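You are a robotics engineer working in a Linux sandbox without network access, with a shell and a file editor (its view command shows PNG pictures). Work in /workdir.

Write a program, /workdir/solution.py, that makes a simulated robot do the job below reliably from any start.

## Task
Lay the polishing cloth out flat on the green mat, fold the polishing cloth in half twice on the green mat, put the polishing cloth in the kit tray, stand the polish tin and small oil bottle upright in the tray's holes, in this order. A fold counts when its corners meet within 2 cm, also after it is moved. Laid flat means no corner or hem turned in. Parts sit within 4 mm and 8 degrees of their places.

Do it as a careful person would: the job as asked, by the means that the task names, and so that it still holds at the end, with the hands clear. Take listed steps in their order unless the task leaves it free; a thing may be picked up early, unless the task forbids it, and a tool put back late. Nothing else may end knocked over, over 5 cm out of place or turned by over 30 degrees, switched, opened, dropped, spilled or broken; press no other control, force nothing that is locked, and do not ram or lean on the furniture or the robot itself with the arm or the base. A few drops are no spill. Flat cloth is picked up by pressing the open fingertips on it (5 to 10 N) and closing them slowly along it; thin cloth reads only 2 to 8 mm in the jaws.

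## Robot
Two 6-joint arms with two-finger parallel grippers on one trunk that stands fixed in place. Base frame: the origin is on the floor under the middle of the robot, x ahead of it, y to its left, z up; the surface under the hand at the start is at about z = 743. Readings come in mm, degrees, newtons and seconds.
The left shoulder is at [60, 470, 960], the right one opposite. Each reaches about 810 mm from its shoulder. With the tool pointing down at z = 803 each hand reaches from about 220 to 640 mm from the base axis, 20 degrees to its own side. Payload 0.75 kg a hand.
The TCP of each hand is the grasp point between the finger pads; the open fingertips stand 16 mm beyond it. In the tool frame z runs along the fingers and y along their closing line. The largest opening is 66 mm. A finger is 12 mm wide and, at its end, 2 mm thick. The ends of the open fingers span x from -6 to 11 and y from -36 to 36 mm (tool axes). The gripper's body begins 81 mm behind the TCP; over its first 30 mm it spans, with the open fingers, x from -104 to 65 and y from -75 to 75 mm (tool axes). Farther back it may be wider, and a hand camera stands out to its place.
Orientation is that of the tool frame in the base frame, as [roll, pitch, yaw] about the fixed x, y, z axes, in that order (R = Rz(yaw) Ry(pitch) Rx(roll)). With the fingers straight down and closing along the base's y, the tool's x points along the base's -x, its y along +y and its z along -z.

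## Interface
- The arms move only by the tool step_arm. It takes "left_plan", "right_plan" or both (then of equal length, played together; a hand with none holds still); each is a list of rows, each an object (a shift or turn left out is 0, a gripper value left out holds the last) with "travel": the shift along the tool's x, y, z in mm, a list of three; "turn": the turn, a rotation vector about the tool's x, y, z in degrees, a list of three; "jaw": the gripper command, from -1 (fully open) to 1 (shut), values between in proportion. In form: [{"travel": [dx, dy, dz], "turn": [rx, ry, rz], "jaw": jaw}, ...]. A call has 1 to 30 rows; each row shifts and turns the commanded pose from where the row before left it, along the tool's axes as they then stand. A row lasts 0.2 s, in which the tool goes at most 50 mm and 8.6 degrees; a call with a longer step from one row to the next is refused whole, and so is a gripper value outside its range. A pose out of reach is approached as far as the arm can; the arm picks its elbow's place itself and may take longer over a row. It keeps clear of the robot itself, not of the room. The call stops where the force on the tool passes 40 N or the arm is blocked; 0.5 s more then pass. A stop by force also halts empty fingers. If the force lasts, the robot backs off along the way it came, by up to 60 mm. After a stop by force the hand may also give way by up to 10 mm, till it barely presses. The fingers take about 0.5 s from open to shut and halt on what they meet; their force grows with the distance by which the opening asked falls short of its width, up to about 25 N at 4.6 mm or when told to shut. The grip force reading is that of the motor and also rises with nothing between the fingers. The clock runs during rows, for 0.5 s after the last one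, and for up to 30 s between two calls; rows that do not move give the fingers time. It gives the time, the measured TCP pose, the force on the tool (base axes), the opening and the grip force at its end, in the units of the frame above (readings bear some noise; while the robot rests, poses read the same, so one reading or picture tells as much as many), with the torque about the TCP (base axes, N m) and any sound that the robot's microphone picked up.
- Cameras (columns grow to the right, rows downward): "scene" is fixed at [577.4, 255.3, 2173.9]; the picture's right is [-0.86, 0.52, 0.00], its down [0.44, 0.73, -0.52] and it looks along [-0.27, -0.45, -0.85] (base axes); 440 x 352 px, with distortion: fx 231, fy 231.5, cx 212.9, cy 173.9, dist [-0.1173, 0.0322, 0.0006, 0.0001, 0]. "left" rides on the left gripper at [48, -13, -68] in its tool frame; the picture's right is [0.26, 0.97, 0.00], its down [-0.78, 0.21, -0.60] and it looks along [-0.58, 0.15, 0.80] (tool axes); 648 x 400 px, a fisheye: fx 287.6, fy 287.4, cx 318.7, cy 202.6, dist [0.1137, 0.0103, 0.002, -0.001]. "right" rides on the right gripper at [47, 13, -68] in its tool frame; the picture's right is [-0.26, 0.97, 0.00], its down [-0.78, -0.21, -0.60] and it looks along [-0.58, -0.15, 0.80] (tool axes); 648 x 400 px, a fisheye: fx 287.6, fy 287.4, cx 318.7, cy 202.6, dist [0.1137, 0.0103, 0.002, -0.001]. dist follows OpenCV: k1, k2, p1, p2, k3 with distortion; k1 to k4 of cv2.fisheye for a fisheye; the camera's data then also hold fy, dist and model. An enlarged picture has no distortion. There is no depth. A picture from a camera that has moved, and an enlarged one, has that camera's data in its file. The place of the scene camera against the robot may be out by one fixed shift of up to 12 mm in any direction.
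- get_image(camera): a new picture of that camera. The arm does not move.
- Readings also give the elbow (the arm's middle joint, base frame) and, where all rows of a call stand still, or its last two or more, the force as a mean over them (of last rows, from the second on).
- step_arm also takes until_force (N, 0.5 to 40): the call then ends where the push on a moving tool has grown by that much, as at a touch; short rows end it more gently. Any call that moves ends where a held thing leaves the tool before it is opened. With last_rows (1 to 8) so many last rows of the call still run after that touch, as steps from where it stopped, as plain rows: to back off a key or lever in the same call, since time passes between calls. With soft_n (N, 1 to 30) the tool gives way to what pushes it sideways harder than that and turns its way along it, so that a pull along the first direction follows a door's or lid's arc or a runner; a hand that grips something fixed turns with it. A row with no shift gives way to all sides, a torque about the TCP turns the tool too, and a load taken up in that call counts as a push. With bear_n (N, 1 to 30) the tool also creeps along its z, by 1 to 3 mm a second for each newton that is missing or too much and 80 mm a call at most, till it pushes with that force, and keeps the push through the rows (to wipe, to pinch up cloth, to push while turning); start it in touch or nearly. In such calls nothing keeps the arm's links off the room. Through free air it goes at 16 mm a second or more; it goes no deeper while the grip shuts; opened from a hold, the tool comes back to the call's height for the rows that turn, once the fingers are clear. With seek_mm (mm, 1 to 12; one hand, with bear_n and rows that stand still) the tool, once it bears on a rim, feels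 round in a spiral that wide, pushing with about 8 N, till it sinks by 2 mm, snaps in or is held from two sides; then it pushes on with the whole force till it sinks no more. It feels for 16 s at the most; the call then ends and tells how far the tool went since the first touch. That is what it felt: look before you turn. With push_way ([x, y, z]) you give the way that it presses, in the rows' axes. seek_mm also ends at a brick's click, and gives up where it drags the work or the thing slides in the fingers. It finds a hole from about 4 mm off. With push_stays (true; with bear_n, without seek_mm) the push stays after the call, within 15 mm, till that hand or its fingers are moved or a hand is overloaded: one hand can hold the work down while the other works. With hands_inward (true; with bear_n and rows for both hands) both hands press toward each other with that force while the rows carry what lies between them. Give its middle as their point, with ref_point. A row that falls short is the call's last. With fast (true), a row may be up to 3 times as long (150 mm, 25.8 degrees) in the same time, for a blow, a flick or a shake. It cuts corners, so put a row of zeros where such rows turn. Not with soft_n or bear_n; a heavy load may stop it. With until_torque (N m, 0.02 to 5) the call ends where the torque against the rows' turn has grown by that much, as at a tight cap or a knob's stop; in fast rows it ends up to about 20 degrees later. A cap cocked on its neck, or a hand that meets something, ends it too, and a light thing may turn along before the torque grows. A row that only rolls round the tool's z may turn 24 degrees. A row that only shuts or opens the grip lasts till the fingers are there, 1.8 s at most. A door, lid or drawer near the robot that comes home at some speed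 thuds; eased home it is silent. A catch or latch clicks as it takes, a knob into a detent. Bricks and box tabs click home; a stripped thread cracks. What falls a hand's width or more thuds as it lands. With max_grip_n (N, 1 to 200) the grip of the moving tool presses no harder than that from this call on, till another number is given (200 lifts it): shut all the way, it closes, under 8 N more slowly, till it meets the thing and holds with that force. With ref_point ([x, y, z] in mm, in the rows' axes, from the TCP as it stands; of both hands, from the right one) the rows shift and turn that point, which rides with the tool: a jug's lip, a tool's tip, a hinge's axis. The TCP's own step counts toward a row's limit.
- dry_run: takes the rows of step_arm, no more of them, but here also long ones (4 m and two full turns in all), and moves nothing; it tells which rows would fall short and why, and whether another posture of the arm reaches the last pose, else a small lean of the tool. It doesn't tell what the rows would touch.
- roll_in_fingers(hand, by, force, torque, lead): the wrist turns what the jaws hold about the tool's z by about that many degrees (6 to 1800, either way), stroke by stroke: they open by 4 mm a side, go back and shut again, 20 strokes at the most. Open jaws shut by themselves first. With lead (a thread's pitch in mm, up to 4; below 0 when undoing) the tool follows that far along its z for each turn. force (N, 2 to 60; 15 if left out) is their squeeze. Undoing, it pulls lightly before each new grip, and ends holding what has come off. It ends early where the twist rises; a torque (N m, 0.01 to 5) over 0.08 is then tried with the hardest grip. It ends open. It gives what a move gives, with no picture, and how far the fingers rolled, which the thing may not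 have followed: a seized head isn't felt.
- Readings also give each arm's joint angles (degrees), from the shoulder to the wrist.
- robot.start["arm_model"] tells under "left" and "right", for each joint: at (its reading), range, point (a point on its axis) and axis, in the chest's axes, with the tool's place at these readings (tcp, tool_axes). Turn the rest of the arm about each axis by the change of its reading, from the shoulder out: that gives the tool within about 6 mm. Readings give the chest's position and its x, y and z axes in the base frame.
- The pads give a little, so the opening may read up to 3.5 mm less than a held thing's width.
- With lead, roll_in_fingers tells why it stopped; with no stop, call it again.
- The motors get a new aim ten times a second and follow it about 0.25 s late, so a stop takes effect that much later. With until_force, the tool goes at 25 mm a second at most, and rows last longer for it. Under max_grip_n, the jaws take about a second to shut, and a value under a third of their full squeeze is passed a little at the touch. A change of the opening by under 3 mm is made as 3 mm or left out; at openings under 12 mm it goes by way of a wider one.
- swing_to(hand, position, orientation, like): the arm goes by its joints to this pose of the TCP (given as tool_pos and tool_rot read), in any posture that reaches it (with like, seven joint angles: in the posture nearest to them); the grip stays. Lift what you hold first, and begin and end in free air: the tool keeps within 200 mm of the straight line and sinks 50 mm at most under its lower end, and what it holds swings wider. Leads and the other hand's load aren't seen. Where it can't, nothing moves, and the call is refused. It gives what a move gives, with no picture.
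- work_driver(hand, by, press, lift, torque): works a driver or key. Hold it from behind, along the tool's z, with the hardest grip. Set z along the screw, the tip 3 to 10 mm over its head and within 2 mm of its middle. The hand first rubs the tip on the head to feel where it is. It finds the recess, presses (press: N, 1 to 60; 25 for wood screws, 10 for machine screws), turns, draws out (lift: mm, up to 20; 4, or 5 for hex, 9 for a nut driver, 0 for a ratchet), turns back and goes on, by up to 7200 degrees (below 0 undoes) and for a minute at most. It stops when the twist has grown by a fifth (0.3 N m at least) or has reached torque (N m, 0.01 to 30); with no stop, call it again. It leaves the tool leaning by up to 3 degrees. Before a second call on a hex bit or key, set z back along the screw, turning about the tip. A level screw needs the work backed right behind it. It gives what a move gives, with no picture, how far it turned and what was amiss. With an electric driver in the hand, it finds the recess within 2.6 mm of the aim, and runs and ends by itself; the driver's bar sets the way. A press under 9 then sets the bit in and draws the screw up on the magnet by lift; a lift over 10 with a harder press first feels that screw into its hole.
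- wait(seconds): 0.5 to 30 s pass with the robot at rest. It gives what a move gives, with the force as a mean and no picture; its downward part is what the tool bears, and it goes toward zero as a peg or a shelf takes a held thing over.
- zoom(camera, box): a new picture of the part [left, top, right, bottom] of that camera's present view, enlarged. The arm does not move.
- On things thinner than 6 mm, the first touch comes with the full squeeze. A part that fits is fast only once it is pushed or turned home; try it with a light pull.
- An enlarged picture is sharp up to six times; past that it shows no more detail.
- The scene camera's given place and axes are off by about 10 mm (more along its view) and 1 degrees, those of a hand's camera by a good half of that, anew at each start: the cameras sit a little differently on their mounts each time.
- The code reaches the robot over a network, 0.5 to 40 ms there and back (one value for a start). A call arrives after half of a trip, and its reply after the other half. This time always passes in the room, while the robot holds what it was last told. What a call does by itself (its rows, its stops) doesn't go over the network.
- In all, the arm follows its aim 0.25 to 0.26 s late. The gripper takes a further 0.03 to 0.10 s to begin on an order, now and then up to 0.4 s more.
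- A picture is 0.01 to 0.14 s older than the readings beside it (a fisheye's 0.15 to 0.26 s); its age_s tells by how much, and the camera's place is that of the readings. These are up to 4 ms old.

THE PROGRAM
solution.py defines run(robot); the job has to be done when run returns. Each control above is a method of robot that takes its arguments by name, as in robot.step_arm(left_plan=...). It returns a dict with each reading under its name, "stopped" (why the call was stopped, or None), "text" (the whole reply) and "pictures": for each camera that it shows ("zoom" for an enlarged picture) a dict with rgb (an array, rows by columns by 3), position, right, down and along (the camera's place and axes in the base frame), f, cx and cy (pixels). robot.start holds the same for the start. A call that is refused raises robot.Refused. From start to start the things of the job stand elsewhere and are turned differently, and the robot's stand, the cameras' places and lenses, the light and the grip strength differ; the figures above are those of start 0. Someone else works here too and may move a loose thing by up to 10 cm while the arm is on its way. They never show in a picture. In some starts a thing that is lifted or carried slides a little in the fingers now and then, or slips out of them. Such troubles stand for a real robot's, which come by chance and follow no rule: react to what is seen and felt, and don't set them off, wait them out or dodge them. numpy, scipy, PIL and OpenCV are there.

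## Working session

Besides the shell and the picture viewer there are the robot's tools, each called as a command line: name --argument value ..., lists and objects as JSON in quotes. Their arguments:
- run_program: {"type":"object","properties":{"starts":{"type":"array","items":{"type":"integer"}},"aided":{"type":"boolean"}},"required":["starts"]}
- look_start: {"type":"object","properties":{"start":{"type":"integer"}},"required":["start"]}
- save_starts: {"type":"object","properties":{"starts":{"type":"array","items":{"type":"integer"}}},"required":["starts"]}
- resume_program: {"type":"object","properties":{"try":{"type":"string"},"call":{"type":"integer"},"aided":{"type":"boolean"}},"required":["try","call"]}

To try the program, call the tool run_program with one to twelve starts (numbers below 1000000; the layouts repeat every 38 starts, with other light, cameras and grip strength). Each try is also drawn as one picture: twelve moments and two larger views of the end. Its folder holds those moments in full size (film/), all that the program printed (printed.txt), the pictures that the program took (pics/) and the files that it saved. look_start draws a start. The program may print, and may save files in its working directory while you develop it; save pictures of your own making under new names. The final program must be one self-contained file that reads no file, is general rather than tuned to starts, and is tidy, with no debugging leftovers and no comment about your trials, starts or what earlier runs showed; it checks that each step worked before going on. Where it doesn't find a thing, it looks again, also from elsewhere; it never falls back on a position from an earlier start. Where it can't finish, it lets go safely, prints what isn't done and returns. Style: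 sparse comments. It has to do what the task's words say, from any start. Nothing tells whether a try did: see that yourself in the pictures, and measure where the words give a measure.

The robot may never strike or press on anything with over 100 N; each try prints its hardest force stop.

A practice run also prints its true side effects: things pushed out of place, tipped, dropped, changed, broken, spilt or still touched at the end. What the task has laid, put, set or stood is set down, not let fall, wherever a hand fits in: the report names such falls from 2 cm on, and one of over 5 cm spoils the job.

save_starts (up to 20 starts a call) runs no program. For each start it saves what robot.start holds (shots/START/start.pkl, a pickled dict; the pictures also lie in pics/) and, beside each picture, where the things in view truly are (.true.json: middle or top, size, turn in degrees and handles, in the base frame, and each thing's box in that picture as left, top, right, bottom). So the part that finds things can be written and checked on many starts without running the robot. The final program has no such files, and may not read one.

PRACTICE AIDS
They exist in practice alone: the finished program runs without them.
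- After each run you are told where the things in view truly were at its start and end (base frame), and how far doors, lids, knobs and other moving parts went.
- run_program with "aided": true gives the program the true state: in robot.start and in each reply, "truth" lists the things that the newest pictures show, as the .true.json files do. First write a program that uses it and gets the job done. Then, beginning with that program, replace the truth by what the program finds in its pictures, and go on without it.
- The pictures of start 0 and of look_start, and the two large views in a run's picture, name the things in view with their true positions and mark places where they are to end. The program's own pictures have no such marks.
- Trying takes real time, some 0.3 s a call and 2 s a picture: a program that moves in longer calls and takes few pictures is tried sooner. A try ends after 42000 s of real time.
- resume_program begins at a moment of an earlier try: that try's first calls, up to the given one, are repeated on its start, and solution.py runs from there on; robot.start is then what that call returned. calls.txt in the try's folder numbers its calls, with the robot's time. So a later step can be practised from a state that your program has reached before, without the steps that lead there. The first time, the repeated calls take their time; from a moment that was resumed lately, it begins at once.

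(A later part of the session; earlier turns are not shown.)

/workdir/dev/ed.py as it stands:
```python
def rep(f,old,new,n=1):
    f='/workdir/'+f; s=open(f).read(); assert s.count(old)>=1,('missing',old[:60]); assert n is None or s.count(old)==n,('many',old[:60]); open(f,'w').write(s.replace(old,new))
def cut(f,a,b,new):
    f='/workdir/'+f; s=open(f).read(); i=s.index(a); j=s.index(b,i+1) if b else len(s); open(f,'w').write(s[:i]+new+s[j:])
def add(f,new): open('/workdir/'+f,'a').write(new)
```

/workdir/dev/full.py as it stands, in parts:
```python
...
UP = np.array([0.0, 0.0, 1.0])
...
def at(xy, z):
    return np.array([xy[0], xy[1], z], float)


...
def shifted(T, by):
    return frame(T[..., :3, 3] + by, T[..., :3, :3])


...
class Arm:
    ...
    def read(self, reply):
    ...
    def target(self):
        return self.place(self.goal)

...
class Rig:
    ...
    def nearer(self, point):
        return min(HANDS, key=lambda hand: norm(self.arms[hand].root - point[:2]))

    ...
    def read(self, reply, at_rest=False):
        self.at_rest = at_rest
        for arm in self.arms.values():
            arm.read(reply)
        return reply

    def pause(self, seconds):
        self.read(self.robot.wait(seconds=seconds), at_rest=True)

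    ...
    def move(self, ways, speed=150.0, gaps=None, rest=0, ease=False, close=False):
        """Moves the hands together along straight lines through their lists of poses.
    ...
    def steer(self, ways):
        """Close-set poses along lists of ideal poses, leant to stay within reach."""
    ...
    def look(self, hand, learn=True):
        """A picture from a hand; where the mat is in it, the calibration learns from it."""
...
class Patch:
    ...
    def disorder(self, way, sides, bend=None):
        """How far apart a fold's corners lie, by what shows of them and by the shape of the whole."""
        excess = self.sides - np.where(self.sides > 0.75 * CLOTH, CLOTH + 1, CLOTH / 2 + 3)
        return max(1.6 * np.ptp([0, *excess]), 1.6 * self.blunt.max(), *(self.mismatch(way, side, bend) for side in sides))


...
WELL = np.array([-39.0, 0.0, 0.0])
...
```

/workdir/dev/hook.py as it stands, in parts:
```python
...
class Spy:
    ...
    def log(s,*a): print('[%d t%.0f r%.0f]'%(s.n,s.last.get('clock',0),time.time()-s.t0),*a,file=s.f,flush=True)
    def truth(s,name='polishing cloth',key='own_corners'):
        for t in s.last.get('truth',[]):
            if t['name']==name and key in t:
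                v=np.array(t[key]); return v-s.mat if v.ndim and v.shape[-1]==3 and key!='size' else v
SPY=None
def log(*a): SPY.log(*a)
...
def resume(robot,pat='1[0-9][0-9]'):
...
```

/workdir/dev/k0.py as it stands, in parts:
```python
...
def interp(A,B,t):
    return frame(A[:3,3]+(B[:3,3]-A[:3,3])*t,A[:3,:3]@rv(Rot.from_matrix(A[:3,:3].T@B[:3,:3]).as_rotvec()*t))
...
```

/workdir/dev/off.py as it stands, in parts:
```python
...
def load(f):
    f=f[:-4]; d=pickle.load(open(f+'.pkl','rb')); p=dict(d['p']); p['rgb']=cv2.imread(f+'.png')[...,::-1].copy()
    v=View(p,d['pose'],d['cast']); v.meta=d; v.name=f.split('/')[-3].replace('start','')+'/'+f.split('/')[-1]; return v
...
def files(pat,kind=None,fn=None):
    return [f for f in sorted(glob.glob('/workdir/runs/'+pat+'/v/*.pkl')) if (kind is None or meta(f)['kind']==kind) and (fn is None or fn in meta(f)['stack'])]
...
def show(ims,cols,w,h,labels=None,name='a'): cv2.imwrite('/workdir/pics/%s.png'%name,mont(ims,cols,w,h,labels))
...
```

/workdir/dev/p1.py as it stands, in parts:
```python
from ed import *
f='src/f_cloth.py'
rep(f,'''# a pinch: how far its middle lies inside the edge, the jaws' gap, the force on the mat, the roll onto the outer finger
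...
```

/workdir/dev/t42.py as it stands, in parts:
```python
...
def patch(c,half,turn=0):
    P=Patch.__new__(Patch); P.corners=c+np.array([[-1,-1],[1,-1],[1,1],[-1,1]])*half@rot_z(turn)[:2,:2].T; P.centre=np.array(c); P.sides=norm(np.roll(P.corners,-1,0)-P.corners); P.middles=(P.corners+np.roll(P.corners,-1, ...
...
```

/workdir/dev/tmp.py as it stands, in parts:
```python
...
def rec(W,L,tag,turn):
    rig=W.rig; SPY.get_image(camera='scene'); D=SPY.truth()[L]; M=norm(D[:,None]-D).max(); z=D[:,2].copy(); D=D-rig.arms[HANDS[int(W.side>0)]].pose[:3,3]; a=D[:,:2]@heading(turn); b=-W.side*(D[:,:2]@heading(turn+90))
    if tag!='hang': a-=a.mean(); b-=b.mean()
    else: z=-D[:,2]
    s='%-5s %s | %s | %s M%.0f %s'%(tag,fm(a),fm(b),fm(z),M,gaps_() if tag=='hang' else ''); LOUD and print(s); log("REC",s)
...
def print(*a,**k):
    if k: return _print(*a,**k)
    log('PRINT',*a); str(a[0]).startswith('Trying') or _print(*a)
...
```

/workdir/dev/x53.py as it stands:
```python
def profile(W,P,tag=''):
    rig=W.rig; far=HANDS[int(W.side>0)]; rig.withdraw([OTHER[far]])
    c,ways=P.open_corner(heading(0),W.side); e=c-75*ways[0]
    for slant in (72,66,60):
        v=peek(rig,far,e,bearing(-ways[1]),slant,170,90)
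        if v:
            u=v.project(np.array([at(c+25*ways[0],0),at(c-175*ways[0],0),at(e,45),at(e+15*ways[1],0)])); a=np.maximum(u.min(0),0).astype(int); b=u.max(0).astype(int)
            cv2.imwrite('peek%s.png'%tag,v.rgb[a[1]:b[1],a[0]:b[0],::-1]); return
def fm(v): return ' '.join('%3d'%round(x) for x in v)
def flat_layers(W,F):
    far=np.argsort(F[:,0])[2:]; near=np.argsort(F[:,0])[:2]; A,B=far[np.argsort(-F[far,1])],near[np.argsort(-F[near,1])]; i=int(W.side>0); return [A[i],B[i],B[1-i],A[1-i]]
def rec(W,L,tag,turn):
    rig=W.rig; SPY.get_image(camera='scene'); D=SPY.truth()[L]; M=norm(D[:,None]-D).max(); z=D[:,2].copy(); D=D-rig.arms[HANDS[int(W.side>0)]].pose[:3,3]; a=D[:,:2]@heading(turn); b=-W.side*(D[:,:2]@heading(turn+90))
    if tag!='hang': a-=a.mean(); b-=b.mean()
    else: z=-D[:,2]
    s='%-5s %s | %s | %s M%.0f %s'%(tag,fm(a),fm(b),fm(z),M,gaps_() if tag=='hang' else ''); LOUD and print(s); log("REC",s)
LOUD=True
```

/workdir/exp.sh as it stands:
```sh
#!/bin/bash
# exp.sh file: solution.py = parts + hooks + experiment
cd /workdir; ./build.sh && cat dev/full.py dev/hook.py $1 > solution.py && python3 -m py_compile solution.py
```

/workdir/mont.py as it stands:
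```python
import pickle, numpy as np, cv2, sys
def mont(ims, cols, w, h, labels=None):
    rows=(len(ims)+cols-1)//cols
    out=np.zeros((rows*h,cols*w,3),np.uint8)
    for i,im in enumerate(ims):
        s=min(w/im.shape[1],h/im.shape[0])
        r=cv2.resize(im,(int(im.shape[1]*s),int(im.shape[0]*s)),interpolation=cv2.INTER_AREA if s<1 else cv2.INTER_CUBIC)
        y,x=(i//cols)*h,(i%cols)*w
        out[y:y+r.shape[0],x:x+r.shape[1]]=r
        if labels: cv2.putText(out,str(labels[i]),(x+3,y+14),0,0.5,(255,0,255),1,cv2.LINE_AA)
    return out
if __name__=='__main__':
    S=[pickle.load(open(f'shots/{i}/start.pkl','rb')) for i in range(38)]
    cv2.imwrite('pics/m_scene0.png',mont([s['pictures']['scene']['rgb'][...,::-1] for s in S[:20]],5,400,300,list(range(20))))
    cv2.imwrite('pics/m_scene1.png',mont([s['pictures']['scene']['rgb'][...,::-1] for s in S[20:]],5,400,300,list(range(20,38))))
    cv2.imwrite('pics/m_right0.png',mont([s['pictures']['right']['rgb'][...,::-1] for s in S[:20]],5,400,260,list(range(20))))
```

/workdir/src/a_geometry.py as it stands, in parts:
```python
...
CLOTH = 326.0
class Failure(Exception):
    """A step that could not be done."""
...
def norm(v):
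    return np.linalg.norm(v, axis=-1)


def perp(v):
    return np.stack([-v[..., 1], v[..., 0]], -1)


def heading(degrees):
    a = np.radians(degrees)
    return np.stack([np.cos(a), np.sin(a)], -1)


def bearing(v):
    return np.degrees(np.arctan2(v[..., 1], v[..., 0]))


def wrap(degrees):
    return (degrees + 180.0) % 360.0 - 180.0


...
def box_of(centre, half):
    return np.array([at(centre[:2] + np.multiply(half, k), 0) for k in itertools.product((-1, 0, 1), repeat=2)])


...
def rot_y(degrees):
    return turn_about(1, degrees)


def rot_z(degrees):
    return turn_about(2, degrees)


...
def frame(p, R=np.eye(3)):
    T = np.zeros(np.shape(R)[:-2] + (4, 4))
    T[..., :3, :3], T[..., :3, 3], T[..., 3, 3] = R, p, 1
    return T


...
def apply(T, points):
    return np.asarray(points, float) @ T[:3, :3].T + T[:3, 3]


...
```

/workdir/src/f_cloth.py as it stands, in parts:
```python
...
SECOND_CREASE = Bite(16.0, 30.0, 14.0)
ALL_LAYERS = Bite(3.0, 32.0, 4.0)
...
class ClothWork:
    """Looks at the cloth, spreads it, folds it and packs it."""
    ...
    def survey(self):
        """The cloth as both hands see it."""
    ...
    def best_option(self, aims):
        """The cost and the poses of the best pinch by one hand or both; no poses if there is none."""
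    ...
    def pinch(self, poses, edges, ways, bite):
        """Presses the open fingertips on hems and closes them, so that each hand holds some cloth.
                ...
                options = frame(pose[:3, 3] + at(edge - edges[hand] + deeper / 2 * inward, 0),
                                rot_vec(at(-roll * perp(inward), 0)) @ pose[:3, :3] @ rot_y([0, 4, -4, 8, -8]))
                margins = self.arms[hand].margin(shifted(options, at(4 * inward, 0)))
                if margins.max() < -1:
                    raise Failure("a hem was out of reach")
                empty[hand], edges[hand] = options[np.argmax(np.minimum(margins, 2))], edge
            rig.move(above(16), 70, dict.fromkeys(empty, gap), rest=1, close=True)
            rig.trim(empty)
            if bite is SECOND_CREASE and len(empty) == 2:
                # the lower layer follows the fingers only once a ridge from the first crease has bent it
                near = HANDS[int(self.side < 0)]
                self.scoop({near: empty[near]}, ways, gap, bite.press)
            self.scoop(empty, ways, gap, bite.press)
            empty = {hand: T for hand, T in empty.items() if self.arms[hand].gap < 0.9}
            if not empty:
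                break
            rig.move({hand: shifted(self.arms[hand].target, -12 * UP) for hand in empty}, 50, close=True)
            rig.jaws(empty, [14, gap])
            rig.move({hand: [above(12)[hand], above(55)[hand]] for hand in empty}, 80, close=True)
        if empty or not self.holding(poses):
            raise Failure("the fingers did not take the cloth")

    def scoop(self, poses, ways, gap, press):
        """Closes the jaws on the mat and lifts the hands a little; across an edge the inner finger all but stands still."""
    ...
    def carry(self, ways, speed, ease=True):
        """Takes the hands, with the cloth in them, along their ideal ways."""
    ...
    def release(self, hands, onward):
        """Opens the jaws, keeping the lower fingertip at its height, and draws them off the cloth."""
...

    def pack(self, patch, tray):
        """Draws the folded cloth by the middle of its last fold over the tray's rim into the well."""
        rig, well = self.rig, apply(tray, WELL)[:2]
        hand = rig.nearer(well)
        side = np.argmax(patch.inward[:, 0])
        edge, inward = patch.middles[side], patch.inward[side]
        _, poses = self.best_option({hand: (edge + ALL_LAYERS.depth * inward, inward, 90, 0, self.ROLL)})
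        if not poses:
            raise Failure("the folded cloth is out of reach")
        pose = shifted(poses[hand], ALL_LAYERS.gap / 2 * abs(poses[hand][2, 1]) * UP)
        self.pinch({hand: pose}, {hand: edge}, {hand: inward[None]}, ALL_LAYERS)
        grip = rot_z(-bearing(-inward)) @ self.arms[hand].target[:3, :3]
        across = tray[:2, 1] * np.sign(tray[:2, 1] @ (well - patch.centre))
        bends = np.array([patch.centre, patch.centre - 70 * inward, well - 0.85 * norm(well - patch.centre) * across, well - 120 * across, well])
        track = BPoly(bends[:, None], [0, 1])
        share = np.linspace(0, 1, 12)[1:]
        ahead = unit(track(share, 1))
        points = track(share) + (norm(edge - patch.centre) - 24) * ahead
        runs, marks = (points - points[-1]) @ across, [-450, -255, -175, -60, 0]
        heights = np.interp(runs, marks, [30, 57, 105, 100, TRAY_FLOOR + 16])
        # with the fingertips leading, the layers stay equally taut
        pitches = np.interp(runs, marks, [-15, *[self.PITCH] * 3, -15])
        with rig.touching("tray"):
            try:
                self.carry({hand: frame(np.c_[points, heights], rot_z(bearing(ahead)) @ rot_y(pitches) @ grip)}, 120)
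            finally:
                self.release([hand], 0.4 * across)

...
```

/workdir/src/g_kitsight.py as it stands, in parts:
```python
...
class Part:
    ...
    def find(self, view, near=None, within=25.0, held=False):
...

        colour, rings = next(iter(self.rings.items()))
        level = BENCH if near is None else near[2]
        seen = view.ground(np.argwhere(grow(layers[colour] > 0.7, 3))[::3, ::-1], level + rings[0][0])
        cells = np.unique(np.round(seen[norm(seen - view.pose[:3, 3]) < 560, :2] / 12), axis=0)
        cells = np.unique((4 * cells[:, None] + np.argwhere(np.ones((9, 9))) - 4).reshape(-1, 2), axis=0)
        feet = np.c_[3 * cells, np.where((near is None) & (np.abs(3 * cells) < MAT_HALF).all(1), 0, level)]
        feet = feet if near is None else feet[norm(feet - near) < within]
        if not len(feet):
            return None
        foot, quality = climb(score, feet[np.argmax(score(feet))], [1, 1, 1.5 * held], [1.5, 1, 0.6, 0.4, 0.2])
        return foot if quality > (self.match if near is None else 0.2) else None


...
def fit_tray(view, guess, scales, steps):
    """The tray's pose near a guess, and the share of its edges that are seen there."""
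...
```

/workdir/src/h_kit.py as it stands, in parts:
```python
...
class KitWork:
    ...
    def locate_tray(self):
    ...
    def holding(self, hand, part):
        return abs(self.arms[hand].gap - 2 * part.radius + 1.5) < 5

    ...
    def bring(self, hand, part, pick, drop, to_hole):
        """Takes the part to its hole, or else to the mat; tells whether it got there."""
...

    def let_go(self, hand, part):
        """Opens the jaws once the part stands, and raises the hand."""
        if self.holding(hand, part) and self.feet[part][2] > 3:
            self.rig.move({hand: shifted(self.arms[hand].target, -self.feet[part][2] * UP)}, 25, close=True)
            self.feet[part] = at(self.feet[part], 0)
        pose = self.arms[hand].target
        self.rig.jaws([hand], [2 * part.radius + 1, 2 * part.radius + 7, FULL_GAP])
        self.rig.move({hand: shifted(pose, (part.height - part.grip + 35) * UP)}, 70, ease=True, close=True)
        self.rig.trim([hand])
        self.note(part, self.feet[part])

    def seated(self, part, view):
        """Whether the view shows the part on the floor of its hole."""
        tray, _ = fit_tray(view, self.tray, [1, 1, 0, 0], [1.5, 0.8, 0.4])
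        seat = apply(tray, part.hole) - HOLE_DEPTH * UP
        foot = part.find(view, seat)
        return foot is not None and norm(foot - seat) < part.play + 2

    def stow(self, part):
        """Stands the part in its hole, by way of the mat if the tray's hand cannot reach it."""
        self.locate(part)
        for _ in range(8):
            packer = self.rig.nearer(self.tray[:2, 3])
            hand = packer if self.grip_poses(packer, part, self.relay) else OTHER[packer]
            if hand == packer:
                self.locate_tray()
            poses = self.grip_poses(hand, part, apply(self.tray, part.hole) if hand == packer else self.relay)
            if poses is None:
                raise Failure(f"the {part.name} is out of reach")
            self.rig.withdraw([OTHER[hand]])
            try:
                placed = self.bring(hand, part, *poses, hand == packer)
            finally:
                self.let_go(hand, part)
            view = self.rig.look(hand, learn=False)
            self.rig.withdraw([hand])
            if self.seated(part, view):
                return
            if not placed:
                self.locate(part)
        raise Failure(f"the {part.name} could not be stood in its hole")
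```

```bash
cd /workdir/dev && python3 - <<'E'
from ed import *
f='src/h_kit.py'
cut(f,'''    def let_go(self, hand, part):''','''        pose = self.arms[hand].target
        self.rig.jaws''','''    def let_go(self, hand, part, placed):
        """Opens the jaws once the part stands, and raises the hand."""
        if not placed and self.holding(hand, part):
            self.rig.move({hand: shifted(self.arms[hand].target, -self.feet[part][2] * UP)}, 25, close=True)
            self.feet[part] = at(self.feet[part], 0)
''')
cut(f,'''            try:
                placed = self.bring''','''            if not placed:
                self.locate''','''            placed = False
            try:
                placed = self.bring(hand, part, *poses, hand == packer)
            finally:
                self.let_go(hand, part, placed)
            if hand == packer and self.seated(part, self.rig.look(hand, learn=False)):
                return
''')
rep(f,'''        tray, _ = fit_tray(view, self.tray, [1, 1, 0, 0], [1.5, 0.8, 0.4])
''','''        self.locate_tray()
        tray, _ = fit_tray(view, self.tray, [1, 1, 0, 0], [1.5, 0.8, 0.4])
''')
rep('src/g_kitsight.py','''        if not len(feet):
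            return None
''','''        if not len(feet):
            return None
        if held:
            feet = np.vstack([feet - slide * UP for slide in range(0, 15, 3)])
''')
E
python3 - <<'E'
import glob,re
for run in range(150,173):
    o=[]
    for f in sorted(glob.glob('/workdir/runs/%d_*/log.txt'%run)):
        t=open(f).read()
        if 'RESUMED' in t: continue
        for l in t.split('\n'):
            if 'REC packet' in l:
                v=[int(x) for x in re.findall(r'-?\d+',l.split('packet')[1])]; o.append('%d/%d'%(v[1]+v[2]-v[0]-v[3],v[-1]))
    if o: print(run,*o)
E
```

```text
158 15/19 7/16 4/16 12/13 29/23 19/20 45/41 4/97 34/26 19/18 18/15
165 11/16 27/33 15/15 13/10 -10/104
172 43/28 24/31 33/31 17/21 36/27 74/67 23/25 34/34 20/16 2/175 31/26 38/32 22/20 37/63 29/127 26/35 47/40 -85/171 16/18 19/20 36/26 28/23
```

```bash
cd /workdir/dev && python3 - <<'E'
from ed import *
f='src/f_cloth.py'
cut(f,'''            if bite is SECOND_CREASE and len(empty) == 2:''','''            self.scoop(empty, ways, gap, bite.press)
            empty =''','')
cut(f,'''    def pack(self, patch, tray):''','''        across = tray[:2, 1]''','''    def take_packet(self, hand, patch, aside=0.0):
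        """Pinches the folded cloth at its last crease; returns the way into it and how the hand sits on it."""
        side = np.argmax(patch.inward[:, 0])
        inward = patch.inward[side]
        edge = patch.middles[side] + aside * self.side * perp(inward)
        _, poses = self.best_option({hand: (edge + ALL_LAYERS.depth * inward, inward, 90, 0, self.ROLL)})
        if not poses:
            raise Failure("the folded cloth is out of reach")
        pose = shifted(poses[hand], ALL_LAYERS.gap / 2 * abs(poses[hand][2, 1]) * UP)
        self.pinch({hand: pose}, {hand: edge}, {hand: inward[None]}, ALL_LAYERS)
        return inward, rot_z(-bearing(-inward)) @ self.arms[hand].target[:3, :3]

    def pack(self, patch, tray):
        """Draws the folded cloth by the middle of its last crease over the tray's rim into the well."""
        rig, well = self.rig, apply(tray, WELL)[:2]
        hand = rig.nearer(well)
        inward, grip = self.take_packet(hand, patch)
''')
rep(f,'(norm(edge - patch.centre) - 24) * ahead','(CLOTH / 4 - 23) * ahead')
E
grep -n "def perp" -A3 ../src/a_geometry.py
cat > e62.py <<'E'
def dress(W,P,aside=0,hang=150,top=185,first=0):
    f=W.folds[1]; h='right'; arm=W.arms[h]
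    inward,grip=W.take_packet(h,P,aside); rec(W,W.L,'lift',f.turn)
    c=f.centre+aside*W.side*heading(f.turn+90)
    pts=np.array([at(arm.target[:2,3]+60*inward,top),*[at(c+(CLOTH/4+3+(s-1)*hang)*heading(f.turn),14+r*(hang-14)) for s,r in W.DESCENT[first:]]])
    T=frame(pts,rot_z(f.turn+180)@rot_y(np.interp(pts[:,2],[30,57],[-15,-35]))@grip)
    W.carry({h:T[:2]},90); W.rig.pause(0.8); rec(W,W.L,'hang',f.turn); W.rig.look('left',False)
    W.carry({h:T[2:]},70); W.release([h],-1.0*heading(f.turn))
    P=W.survey(); rec(W,W.L,'dress',f.turn); print('   seen %.0f'%P.disorder(heading(f.turn),f.sides,f.bend),P.sides.round(),'turn %.0f'%(wrap(4*(bearing(P.inward[0])-f.turn))/4),(P.centre-f.centre).round()); return P
PLAN=[dict(aside=0),dict(aside=25)]
@guarded
def run(robot):
    global SNAP
    SNAP=False
    rig=resume(robot); W=ClothWork(rig); W.L=SPY.extra['L']; P=SPY.extra['P']; f=W.folds[1]; W.extent=box_of(f.centre,[130,130])
    rec(W,W.L,'end',f.turn)
    for k in PLAN: P=dress(W,P,**k)
E
cd ..; cat dev/x53.py dev/e62.py > dev/tmp.py && ./exp.sh dev/tmp.py
```

```text
48:def perp(v):
49-    return np.stack([-v[..., 1], v[..., 0]], -1)
50-
51-
```

resume_program --try "172_start120" --call 221 --aided true

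```text
start 120: the program ran to its end; ended at 397 s after 56 calls; force stops 0; side effects: none; picture: runs/173_start120/film.png
truly, at the start (base frame, mm): polishing cloth middle [494.0, 169.0, 757.0], its own corners [[416.0, 234.0, 744.0], [474.0, 151.0, 744.0], [638.0, 131.0, 747.0], [410.0, 172.0, 744.0]], 25% lying open; green mat top [443.0, 131.0, 743.0], turned -90.0 degrees; kit tray top [364.0, -254.0, 745.0], turned -90.0 degrees; polish tin middle [304.0, 443.0, 754.0], turned -39.0 degrees; small oil bottle middle [390.0, 459.0, 777.0], turned -9.0 degrees; kit tray middle [403.0, -254.0, 755.0], turned -90.0 degrees
truly, at the end (base frame, mm): polishing cloth middle [463.0, 11.0, 758.0], its own corners [[545.0, 18.0, 753.0], [538.0, 64.0, 746.0], [576.0, -15.0, 748.0], [520.0, 12.0, 744.0]], 25% lying open; green mat top [443.0, 131.0, 743.0], turned -90.0 degrees; kit tray top [364.0, -254.0, 745.0], turned -90.0 degrees; polish tin middle [304.0, 443.0, 754.0], turned -39.0 degrees; small oil bottle middle [390.0, 459.0, 777.0], turned -9.0 degrees; kit tray middle [403.0, -254.0, 755.0], turned -90.0 degrees
end   -15   8  13  -7 |   4  -3  -2   0 |   1   2   2   2 M28 
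lift  -14   9  13  -8 |   4  -3  -1   0 |   1   2   2   3 M28 
hang  360 375 385 374 | -245 -229 -232 -235 | 231 225 227 206 M30 [65.5, 2.1]
dress  -2   4  11 -13 |  -2   2  -6   6 |   1   6   4   3 M27 
   seen 33 [164. 169. 169. 149.] turn 5 [10.  3.]
lift   -3   4  12 -14 |  -1   1  -6   6 |   1   6   4   4 M28 
hang  319 321 341 387 | -262 -254 -249 -255 | 228 247 247 229 M68 [65.5, 1.9]
dress   1 -21  41 -21 |  -2 -16 -22  39 |  10   1   5   3 M88 
EXC Failure("the cloth's corners were not seen")
```

```bash
cd /workdir/dev && cat > e63.py <<'E'
@guarded
def run(robot):
    global SNAP
    SNAP=False
    rig=resume(robot); W=ClothWork(rig); W.L=SPY.extra['L']; P=SPY.extra['P']; f=W.folds[1]; tray=SPY.extra['tray']
    def r(tag):
        SPY.get_image(camera='scene'); C=SPY.truth(); c=SPY.truth(key='centre'); rec(W,W.L,tag,bearing(C.mean(0)-c)+45*W.side); print('    ',W.arms['right'].pose[:3,3].round(),W.arms['right'].gap,c.round())
    r('end')
    def carry(ways,speed):
        T=rig.steer(ways)['right']
        for part in np.array_split(T,6): rig.move({'right':part},speed); r('drag')
    W.carry=carry
    W.pack(P,tray); r('tray')
E
cd ..; cat dev/x53.py dev/e63.py > dev/tmp.py && ./exp.sh dev/tmp.py
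```

```text
(no output)
```

resume_program --try "172_start120" --call 221 --aided true

```text
start 120: the program ran to its end; ended at 348 s after 35 calls; force stops 0; side effects: none; picture: runs/174_start120/film.png
truly, at the start (base frame, mm): polishing cloth middle [494.0, 169.0, 757.0], its own corners [[416.0, 234.0, 744.0], [474.0, 151.0, 744.0], [638.0, 131.0, 747.0], [410.0, 172.0, 744.0]], 25% lying open; green mat top [443.0, 131.0, 743.0], turned -90.0 degrees; kit tray top [364.0, -254.0, 745.0], turned -90.0 degrees; polish tin middle [304.0, 443.0, 754.0], turned -39.0 degrees; small oil bottle middle [390.0, 459.0, 777.0], turned -9.0 degrees; kit tray middle [403.0, -254.0, 755.0], turned -90.0 degrees
truly, at the end (base frame, mm): polishing cloth middle [368.0, -233.0, 751.0], its own corners [[284.0, -159.0, 746.0], [289.0, -173.0, 751.0], [305.0, -145.0, 768.0], [299.0, -147.0, 759.0]], 27% lying open; green mat top [443.0, 131.0, 743.0], turned -90.0 degrees; kit tray top [364.0, -254.0, 745.0], turned -90.0 degrees; polish tin middle [304.0, 443.0, 754.0], turned -39.0 degrees; small oil bottle middle [390.0, 459.0, 777.0], turned -9.0 degrees; kit tray middle [403.0, -254.0, 755.0], turned -90.0 degrees; teal dowel middle [390.0, -599.0, 783.0], turned -90.0 degrees; teal dowel middle [428.0, -599.0, 783.0], turned -90.0 degrees; dowel holder middle [428.0, -599.0, 751.0], turned -90.0 degrees; teal dowel middle [466.0, -599.0, 783.0], turned -90.0 degrees; teal dowel middle [504.0, -599.0, 783.0], turned -90.0 degrees
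end   -12   6  11  -6 |  10  -6  -7   3 |   1   2   2   2 M28 
     [ -79. -206.  290.] 65.9 [ 42. -78.  10.]
drag  -11   7  13  -8 |   9  -6  -7   3 |   1   2   2   3 M29 
     [ -38. -117.   49.] 2.1 [ 18. -96.  17.]
drag  -11   6  13  -8 |   9  -6  -7   4 |   1   2   2   3 M29 
     [ -72. -168.   55.] 2.1 [ -26. -131.   19.]
drag   -7   8  14 -15 |   8  -7  -8   7 |   1   2   3   3 M33 
     [ -79. -248.   94.] 2.1 [ -60. -209.   31.]
drag   -6   9  16 -19 |  10  -6  -9   5 |   1   2   2   4 M38 
     [ -81. -328.  102.] 1.9 [ -73. -275.   42.]
drag    1   7   5 -13 |   9  -4  -9   4 |   3  21  35   5 M37 
     [ -78. -396.   80.] 1.9 [ -76. -346.   28.]
drag   -3   9  11 -17 |  10  -4 -10   5 |   3  16  25   8 M36 
     [ -77. -442.   19.] 1.9 [ -76. -364.    8.]
tray   -3   9  11 -17 |  10  -5 -11   5 |   3  16  25   8 M36 
     [ -77. -454.   82.] 26.5 [ -75. -364.    8.]
```

```bash
cd /workdir/dev && cat t160.py; cat > t174.py <<'E'
from off import *
ims=[];lab=[]
for a in sys.argv[1:]:
    r,n=a.split(':'); n=int(n); r=r.replace('_','_start')
    F=[f for f in files(r,'zoom') if int(f.split('/')[-1][:4])<=n][-2:]
    for f in F: ims.append(cv2.imread(f[:-4]+'.png')); lab.append(a)
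show(ims,4,480,330,lab)
E
python3 t174.py 172_120:747 172_123:293 172_121:223 172_126:700 172_120:221 172_124:251; sed -n '/^class Patch/,/^class Spots/p' ../src/e_clothsight.py
```

```text
from off import *
F=[]
for a in sys.argv[1:]:
    r,n=a.split(':'); F+=[f[:-3]+'png' for f in files(r+'*','zoom')][-int(n):]
show([cv2.imread(f) for f in F],min(len(F),3),420,380,[f.split('/')[2][:3]+f[-14:] for f in F])
class Patch:
    """The cloth as a four-sided patch, from maps that share their origin."""

    def __init__(self, sheets):
        whole = copy.copy(sheets[0])
        whole.cloth = np.any([sheet.cloth for sheet in sheets], 0)
        whole.cloth &= ~np.any([shrink(sheet.bare, 1) for sheet in sheets], 0)
        whole.hem = np.max([sheet.hem for sheet in sheets], 0)
        ring, inward = whole.outline()
        box = cv2.boxPoints(cv2.minAreaRect(ring.astype(np.float32)))
        self.corners = box[np.argsort(bearing(box - box.mean(0)))].astype(float)
        for _ in range(2):
            nearest = np.argmin(self.depths(ring), 1)
            if np.bincount(nearest, minlength=4).min() > 20:
                lines = np.array([cv2.fitLine(ring[nearest == side].astype(np.float32), cv2.DIST_L1, 0, 0.01, 0.01)[:, 0]
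                                  for side in range(4)], float)
                lines = np.c_[perp(lines[:, :2]), -(perp(lines[:, :2]) * lines[:, 2:]).sum(1)]
                meets = np.cross(np.roll(lines, 1, 0), lines)
                if np.abs(meets[:, 2]).min() > 0.7:
                    self.corners = meets[:, :2] / meets[:, 2:]
        self.sheets = sheets
        self.ring = ring
        self.centre = self.corners.mean(0)
        self.middles = (np.roll(self.corners, -1, 0) + self.corners) / 2
        self.middles += np.diag(self.depths(ring[cKDTree(ring).query(self.middles)[1]]))[:, None] * self.inward
        self.sides = norm(np.roll(self.corners, -1, 0) - self.corners)
        self.skew = np.subtract(*norm(self.corners[:2] - self.corners[2:]))
        self.area = whole.cloth.sum()
        tips = np.array([self.depths(ring[near])[:, [k, k - 1]] for k, near in enumerate(cKDTree(ring).query(self.corners, 56)[1])])
        self.blunt = (tips.sum(2).min(1) - tips.min(1).sum(1)) / np.sqrt(2)
        self.ragged = np.abs(self.depths(ring).min(1)).max()
        hem = whole.sample(whole.hem, ring + np.arange(0, 6)[:, None, None] * inward).max(0) > 0.4
        self.hemmed = np.bincount(nearest, hem, 4) / (np.bincount(nearest, minlength=4) + 1e-9)
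        marks = np.any([shrink(sheet.cloth, 4) & (sheet.hem > 0.7) for sheet in sheets], 0)
        strays = np.sort(self.depths(np.argwhere(whole.cloth & marks) + whole.origin).min(1))
        self.stray = strays[-15] if len(strays) > 15 else 0.0

    @property
    def inward(self):
        return perp(unit(np.roll(self.corners, -1, 0) - self.corners))

    def hem_ends(self, way):
        """For each hand, its corner of the side that faces this way, and the ways inward and along the side."""
        side = np.argmin(self.inward @ way)
        corners = dict(zip(HANDS, sorted(self.corners[[side, side - 3]], key=lambda corner: -corner[1])))
        return corners, {hand: np.array([self.inward[side], unit(corners[OTHER[hand]] - corners[hand])]) for hand in HANDS}

    def depths(self, points):
        """How far inside each of the sides the points lie."""
        return ((points[:, None] - self.corners) * self.inward).sum(-1)

    @property
    def unevenness(self):
        """Below 1 if the cloth lies open with no corner or hem turned in."""
        return max((CLOTH - self.sides.min()) / 14, self.blunt.max() / 6.5, self.ragged / 14,
                   (1 - self.hemmed.min()) / 0.4, self.stray / 13)

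    @property
    def turned_under(self):
        """Whether the cloth lies open but for a hem that has gone under it from end to end."""
        return self.area > 0.8 * CLOTH ** 2 and self.hemmed.min() < 0.3 and max(self.ragged, self.stray) < 20

    def open_corner(self, way, side):
        """The corner on one side of a fold that opens this way, and the ways out: from the crease, and aside."""
        onward = self.inward[np.argmax(self.inward @ way)]
        ways = np.array([onward, -side * perp(onward)])
        return self.corners[np.argmax(self.corners @ ways.sum(0))], ways

    def mismatch(self, way, side, bend):
        """How far apart the layers' corners lie at an open corner, as the last two maps show it.

        Where the length in the crease's bend is known, that and the top layer give the hidden bottom layer's."""
        corner, ways = self.open_corner(way, side)
        tips = np.array([sheet.tips(corner, ways) for sheet in self.sheets[-2:]])
        eyes = np.array([sheet.view.pose[:3, 3] for sheet in self.sheets[-2:]])[:, None]
        slopes = (eyes[..., :2] - tips) / eyes[..., 2:]
        heights = np.clip(((tips[0] - tips[1]) * (slopes[1] - slopes[0])).sum(1) / norm(slopes[1] - slopes[0]) ** 2, 0, 40)[:, None]
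        tips = np.c_[(tips + heights * slopes).mean(0), heights + ClothMap.LEVEL]
        if bend:
            lengths = self.depths(np.array([corner, tips[0, :2]]))[:, np.argmax(self.inward @ way)]
            tips = np.vstack([tips, at(corner + [CLOTH - bend - lengths.sum(), -3] @ ways, ClothMap.LEVEL)])
        return norm(tips[:, None] - tips).max()

    def disorder(self, way, sides, bend=None):
        """How far apart a fold's corners lie, by what shows of them and by the shape of the whole."""
        excess = self.sides - np.where(self.sides > 0.75 * CLOTH, CLOTH + 1, CLOTH / 2 + 3)
        return max(1.6 * np.ptp([0, *excess]), 1.6 * self.blunt.max(), *(self.mismatch(way, side, bend) for side in sides))
```

View /workdir/pics/a.png

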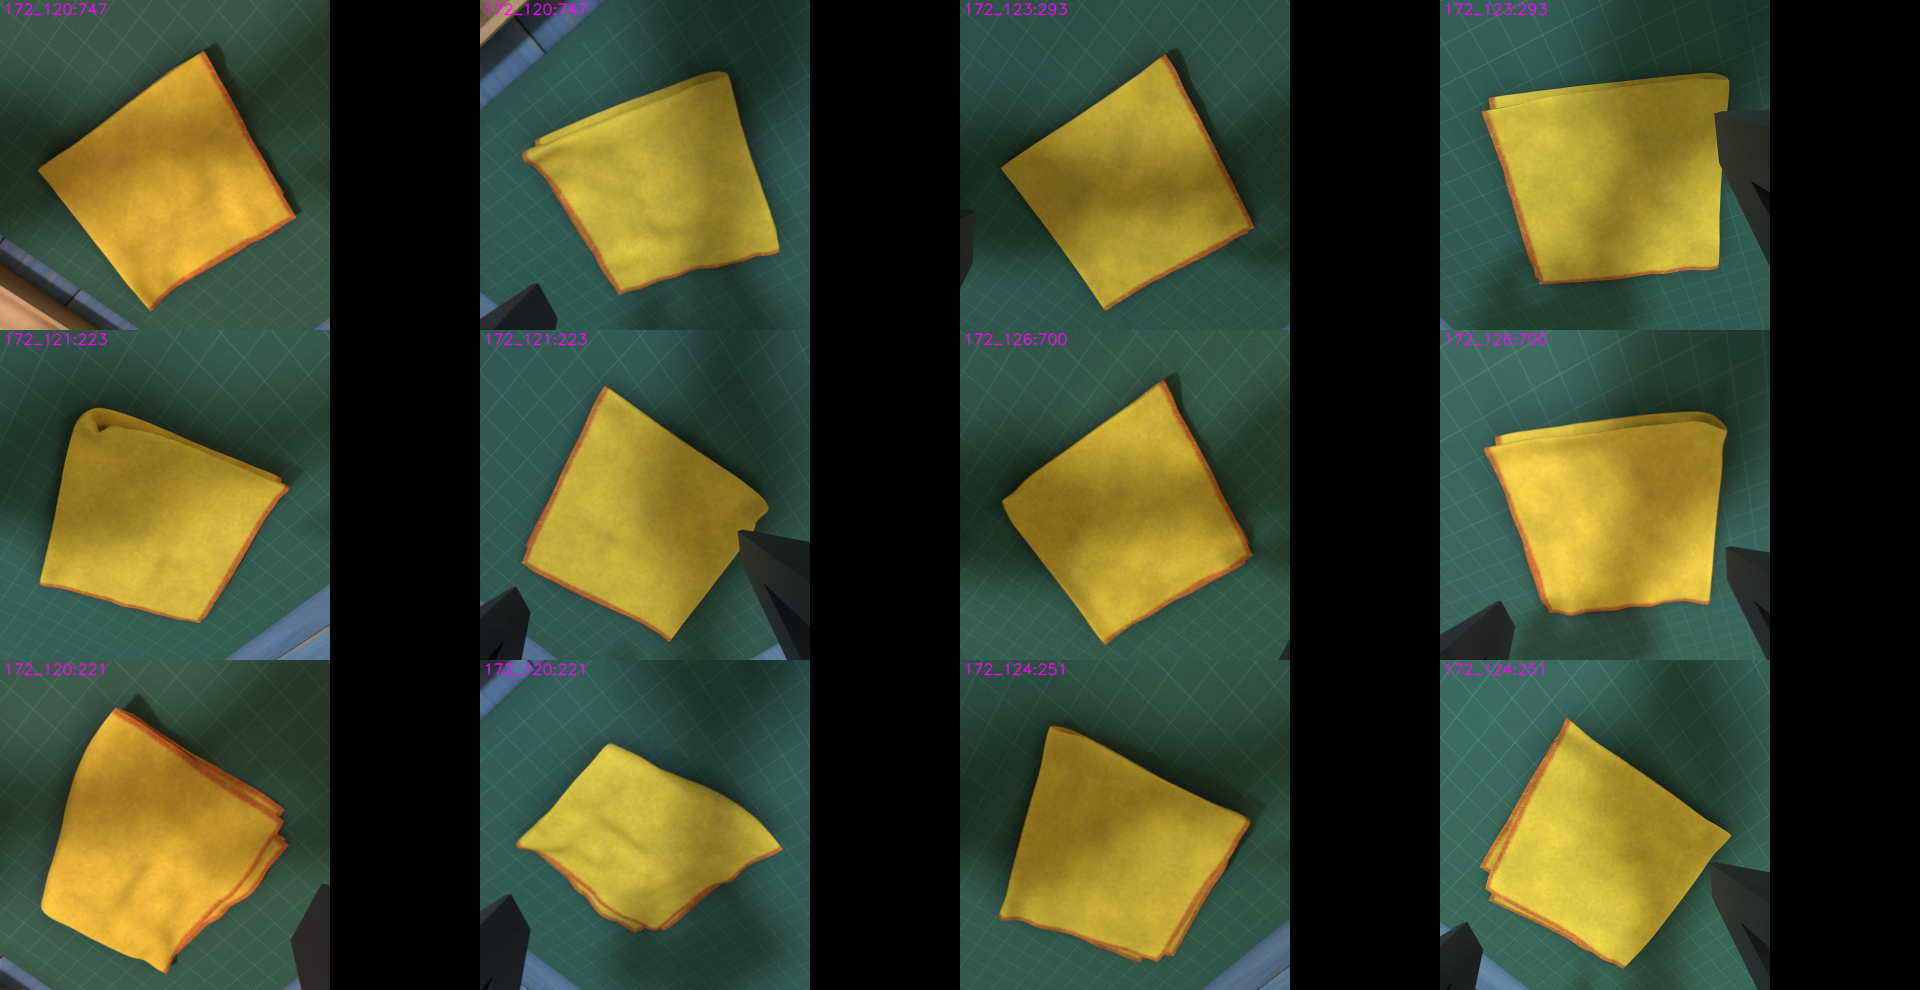

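```bash
cd /workdir/dev && cat > t175.py <<'E'
from off import *
import re
class U(pickle.Unpickler):
    def find_class(s,m,n): return getattr(full,n) if m=='devmod' else super().find_class(m,n)
for run in sys.argv[1:]:
  for f in sorted(glob.glob('../runs/%s*/log.txt'%run)):
    H=[]; name=f.split('/')[2]
    for l in open(f):
        m=re.match(r'\[(\d+) t\d+ r\d+\] (\w+) ?(.*)',l)
        if not m: continue
        if m[2]=='hang': H.append(np.array(eval(m[3].split(' dz')[0])))
        if m[2]=='REC' and m[3].startswith('packet'): rec=m[3]
        if m[2]=='CHECKPOINT' and m[3]=='packet':
            try: ex=U(open(f[:-7]+'ck_%s.pkl'%m[1],'rb')).load()[4]
            except Exception as e: continue
            L=ex['L']; P=ex['P']
            if int(rec.split('M')[-1])>45: continue
            print(name[-3:],m[1],'hang',-H[-1][L,2],H[-1][L,0],'end',rec[7:23],rec.split()[-1],P.sides.round())
E
python3 t175.py 158 165 172
```

```text
100 213 hang [130 139 139 129] [-30  -2   2  23] end -10   1   7   3  M19 [169. 166. 167. 167.]
101 327 hang [134 137 135 131] [ 5 16 27 36] end  -6   1   3   3  M16 [167. 167. 166. 165.]
102 174 hang [134 140 137 131] [-23 -13 -10  23] end  -8   2   4   2  M13 [167. 168. 165. 167.]
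103 207 hang [142 158 159 143] [11  5 12 15] end -12   6   8  -3  M23 [167. 167. 171. 167.]
104 310 hang [135 145 143 133] [ 3  6  9 19] end  -9   2   8   0  M20 [174. 171. 168. 168.]
106 259 hang [131 159 154 147] [ 4 15 23 19] end -24  12  11   2  M41 [165. 170. 180. 161.]
108 378 hang [133 152 150 135] [-20  -3   7  22] end -12   8   9  -5  M26 [178. 166. 167. 168.]
109 218 hang [139 146 146 136] [-9  1 14 16] end -10   2   7   0  M18 [169. 171. 167. 166.]
111 188 hang [131 137 137 131] [-16  -9  11  24] end  -8   1   5   3  M16 [168. 168. 167. 164.]
112 244 hang [130 131 142 117] [ 8 14 18 29] end -13  -1  15   0  M33 [166. 167. 173. 164.]
113 218 hang [131 135 139 125] [-23  -3  15  13] end  -7   0   7  -1  M15 [167. 168. 169. 166.]
115 228 hang [137 140 142 127] [-14  -5  -3   8] end  -3   2   5  -3  M10 [161. 167. 168. 167.]
120 221 hang [122 138 137 114] [39 45 46 41] end -15   8  13  -7  M28 [125. 167. 189. 166.]
120 553 hang [128 142 142 134] [-12  11  15  29] end -18   5   7   6  M31 [168. 171. 171. 164.]
120 747 hang [126 145 143 131] [-1  2 15 26] end -21   7   9   4  M31 [167. 164. 165. 166.]
121 223 hang [128 137 137 131] [-20 -10   9  19] end -12   3   6   4  M21 [167. 166. 166. 163.]
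122 341 hang [145 159 158 139] [ 3  6 15 12] end -12   8  10  -6  M27 [167. 166. 179. 167.]
123 293 hang [132 142 139 130] [-24  -3   9  16] end -15   6   6   4  M25 [165. 169. 167. 165.]
124 251 hang [134 146 153 128] [-12 -10  -1  14] end -15   3  14  -2  M34 [171. 170. 171. 164.]
124 508 hang [134 141 141 124] [-10  -3   4  27] end  -7   4   6  -3  M16 [167. 166. 169. 164.]
126 202 hang [146 159 159 137] [-10   9  15  21] end  -8   6  10  -7  M26 [166. 167. 177. 167.]
126 457 hang [133 155 154 133] [ 0 11 12 23] end -15   8  11  -4  M32 [166. 173. 178. 167.]
126 700 hang [124 144 144 134] [-1  3 17 25] end -11   4   7   0  M20 [166. 167. 167. 166.]
127 906 hang [109 135 134 127] [23 22 22 34] end -20   5   8   7  M35 [174. 175. 165. 159.]
128 206 hang [133 155 153 134] [-15   6   6  11] end -20  15   9  -3  M40 [172. 173. 172. 173.]
128 709 hang [135 152 133 129] [11  7 12 24] end  -7   7   1  -1  M18 [166. 172. 171. 165.]
129 242 hang [130 149 134 134] [-24  -4  -7  20] end -10   9   0   0  M20 [166. 170. 169. 165.]
129 533 hang [123 130 141 114] [-1 21 14 31] end -12   5  13  -6  M26 [185. 152. 185. 152.]
129 720 hang [136 154 152 138] [-13   5  15  13] end -10   6   8  -4  M23 [164. 169. 176. 165.]
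```

```bash
cd /workdir/runs && for d in 15[0-9]_* 16[0-4]_*; do if grep -q RESUMED $d/log.txt; then echo "$d $(grep RESUMED $d/log.txt | sed 's/.*, //')  $(head -c 420 $d/printed.txt | tr -s ' ' | tr '\n' ';')"; fi; done | cut -c1-480; cat ../dev/e58.py
```

```text
150_start41 '148_start41/ck_159.pkl')  stop: [4.0, 4.0];g30 15 10 6 13 gaps 2.2 3.6;open 15 10 8 16 gaps 24.1 23.8;shut 22 9 13 23 gaps 4.7 5.0;up 25 12 16 26 gaps 4.7 5.0;hang 1 5 9 10 | 1 -9 -10 3 | 142 154 155 133 M26 [4.3, 4.7];end -8 4 10 -5 | 4 -5 -4 5 | 1 1 11 8 M22 ;
151_start41 '148_start41/ck_159.pkl')  stop: [3.6, 4.0];g30 16 9 5 13 gaps 2.9 4.0;open 16 8 6 14 gaps 23.8 23.8;shut 24 10 13 23 gaps 4.7 4.7;up 24 10 16 26 gaps 4.7 4.7;hang 5 4 10 13 | 7 -3 -1 9 | 144 156 155 134 M26 [4.7, 4.3];end -9 7 8 -7 | 5 -7 -4 6 | 1 1 10 8 M21 ;
152_start41 '148_start41/ck_159.pkl')  stop: [4.0, 4.0];g30 15 14 12 13 gaps 3.6 4.0;open 18 17 14 15 gaps 24.5 23.8;shut 25 22 25 24 gaps 4.7 5.0;up 25 23 25 23 gaps 4.7 4.7;hang 11 19 24 24 | 6 4 5 11 | 139 141 141 128 M18 [4.7, 4.3];end -6 3 7 -3 | 2 -3 -1 3 | 1 2 8 10 M15 ;
153_start41 '148_start41/ck_159.pkl')  stop: [6.8, 4.0];g30 15 12 15 21 gaps 4.0 2.9;open 18 16 16 22 gaps 24.5 23.8;shut 26 23 23 33 gaps 5.0 4.7;up 28 25 30 41 gaps 4.3 4.7;hang 8 14 24 25 | 15 13 14 17 | 140 140 143 129 M21 [4.3, 4.7];end -4 2 6 -4 | 1 -2 0 2 | 1 2 9 10 M13 ;
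154_start41 '148_start41/ck_159.pkl')  end -5 0 7 -2 | 1 -2 0 0 | 1 2 9 10 M14 ;j46 -5 0 7 -3 | 2 -2 0 0 | 1 2 8 10 M14 ;j0 -4 1 7 -4 | 1 -2 0 0 | 1 2 9 9 M14 ;lift -4 1 8 -5 | 2 -2 0 0 | 1 2 9 9 M14 ;[65.9, 2.9];there 0 4 6 -9 | 3 -1 -2 -1 | 3 6 13 11 M15 ;tray 0 4 6 -8 | 3 -1 -2 -1 | 3 6 13 11 M14 ;
155_start41 '154_start41/ck_190.pkl')  end -5 0 7 -2 | 1 -2 0 0 | 1 2 9 10 M14 ;j46 -5 1 6 -2 | 1 -2 0 0 | 1 2 8 10 M13 ;j0 -4 0 7 -3 | 2 -2 0 0 | 1 2 8 9 M14 ;lift -4 1 7 -4 | 2 -1 0 0 | 1 2 9 9 M14 ;[65.9, 2.9];there 0 3 6 -8 | 2 0 0 -2 | 3 6 13 11 M14 ;tray -1 3 6 -9 | 2 0 0 -2 | 3 5 13 11 M15 ;
156_start41 '154_start41/ck_190.pkl')  end -5 0 7 -2 | 1 -2 0 0 | 1 2 9 10 M14 ;j36 -5 0 7 -3 | 2 -2 0 0 | 1 2 8 10 M14 ;j0 -4 1 7 -5 | 2 -1 0 -1 | 1 2 9 8 M14 ;lift -4 2 8 -6 | 2 -1 0 -1 | 1 2 9 8 M14 ;[65.9, 2.9];there -5 2 7 -5 | 4 -1 -1 0 | 3 5 11 11 M15 ;tray -5 2 7 -5 | 4 -1 -1 0 | 3 5 11 11 M15 ;
159_start102 '158_start102/ck_174.pkl')  ((3, 36, 7), 10);end -8 2 4 2 | 0 -1 -2 4 | 1 1 1 8 M13 ;lift -7 2 4 1 | 0 -1 -3 4 | 1 1 2 8 M11 ;[65.9, 4.7];tray -8 1 4 4 | 0 -1 -1 2 | 3 3 3 10 M14 ;
160_start102 '158_start102/ck_174.pkl')  ((9, 46, 7), 10);end -8 2 4 2 | 0 -1 -2 4 | 1 1 1 8 M13 ;lift -7 2 4 1 | 0 -1 -3 4 | 1 1 2 8 M11 ;[65.9, 3.1];tray -6 1 3 2 | -1 0 -1 2 | 3 3 4 10 M11 ;
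161_start103 '158_start103/ck_176.pkl')  -35;scoop [1.9, 2.2];scoop [2.3, 1.8];scoop [2.0, 3.4];scoop [3.2, 3.4];end 1 12 -8 -4 | -7 -25 20 12 | 2 1 1 2 M49 ;4.21;
162_start103 '158_start103/ck_176.pkl')  ((16, 30, 22), 0, 0);strip 164 164 -165 -162 | 2 2 -3 -2 | 2 1 1 3 M329 ;F [array([-4., 4., 29.]), array([-2., -6., 29.])] [array([2. , 2.5, 0.6]), array([1.4, 2.8, 3.6])]; [1.7, 3.1] [33.5, 33.6] [array([ 0.3, -1.6, 1.4]), array([2.3, 4. , 3.9])];scoop [1.7, 3.0];lift 147 160 -159 -149 | -2 12 -5 -5 | 1 3 2 3 M319 ;
163_start103 '158_start103/ck_176.pkl')  ((16, 30, 14), 8, 0);strip 164 164 -165 -162 | 2 2 -3 -2 | 2 1 1 3 M329 ;F [array([-7., 8., 22.]), array([-2., -4., 20.])] [array([1.9, 2.7, 0.9]), array([1.3, 2.8, 3.4])];stopped in row 6 (left hand): the held thing left the tool; the commanded pose is now the measured one [17.5, 16.6]; [0.0, 2.2] [25.6, 21.3] [array([ 0.8, -0.9, 0.3]), array([0.1, 0.4, 0.1])];scoop [0.0, 1.9];F [array([ 5., -7., 18.
164_start103 '158_start103/ck_176.pkl')  ((16, 30, 14), 20, 0, 0);near 162 161 -163 -160 | 0 -1 0 2 | 2 1 1 3 M325 ;scoop [2.6, 2.2];lift 150 150 -153 -148 | 1 0 -2 0 | 2 1 1 3 M303 ;
# bite, near lift, near pull, pitch to go on
PLAN={164:((16,30,14),20,0,0)}
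@guarded
def run(robot):
    global SNAP,SECOND_CREASE
    SNAP=False; V=PLAN[run_no()]; print(V); SECOND_CREASE=Bite(*V[0])
    rig=resume(robot); W=ClothWork(rig); W.L=SPY.extra['L']; P=SPY.extra['P']; f=W.folds[1]._replace(pitch=V[3])
    far=HANDS[int(W.side>0)]; near=OTHER[far]; _s=W.scoop
    def scoop(poses,ways,gap,press):
        if len(poses)==1: return _s(poses,ways,gap,press)
        rig.move({far:shifted(poses[far],16*UP)},60,close=True)
        _s({near:poses[near]},ways,gap,press)
        if V[1]!=20 or V[2]: rig.move({near:shifted(poses[near],at(-V[2]*ways[near][0],V[1]))},50,close=True)
        rec(W,W.L,'near',90); rig.zoom(far,rig.look(far,False),ring_of(W.arms[far].pose[:3,3],60,0))
        rig.move({far:poses[far]},30,close=True); _s({far:poses[far]},ways,gap,press); print('scoop',gaps_())
        if V[1]!=20: rig.move({near:shifted(poses[near],at(-V[2]*ways[near][0],20))},50,close=True)
    W.scoop=scoop
    if not V[3]:
        W.deepen=lambda:None; W.take_crease(P,f); rec(W,W.L,'lift',90); return
    P=W.lay_fold(W.take_crease(P,f),f); rec(W,W.L,'end',f.turn); print('%.2f'%P.disorder(heading(f.turn),f.sides,f.bend))
    checkpoint(rig,'packet',P=P,L=W.L,tray=SPY.extra['tray'])
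```

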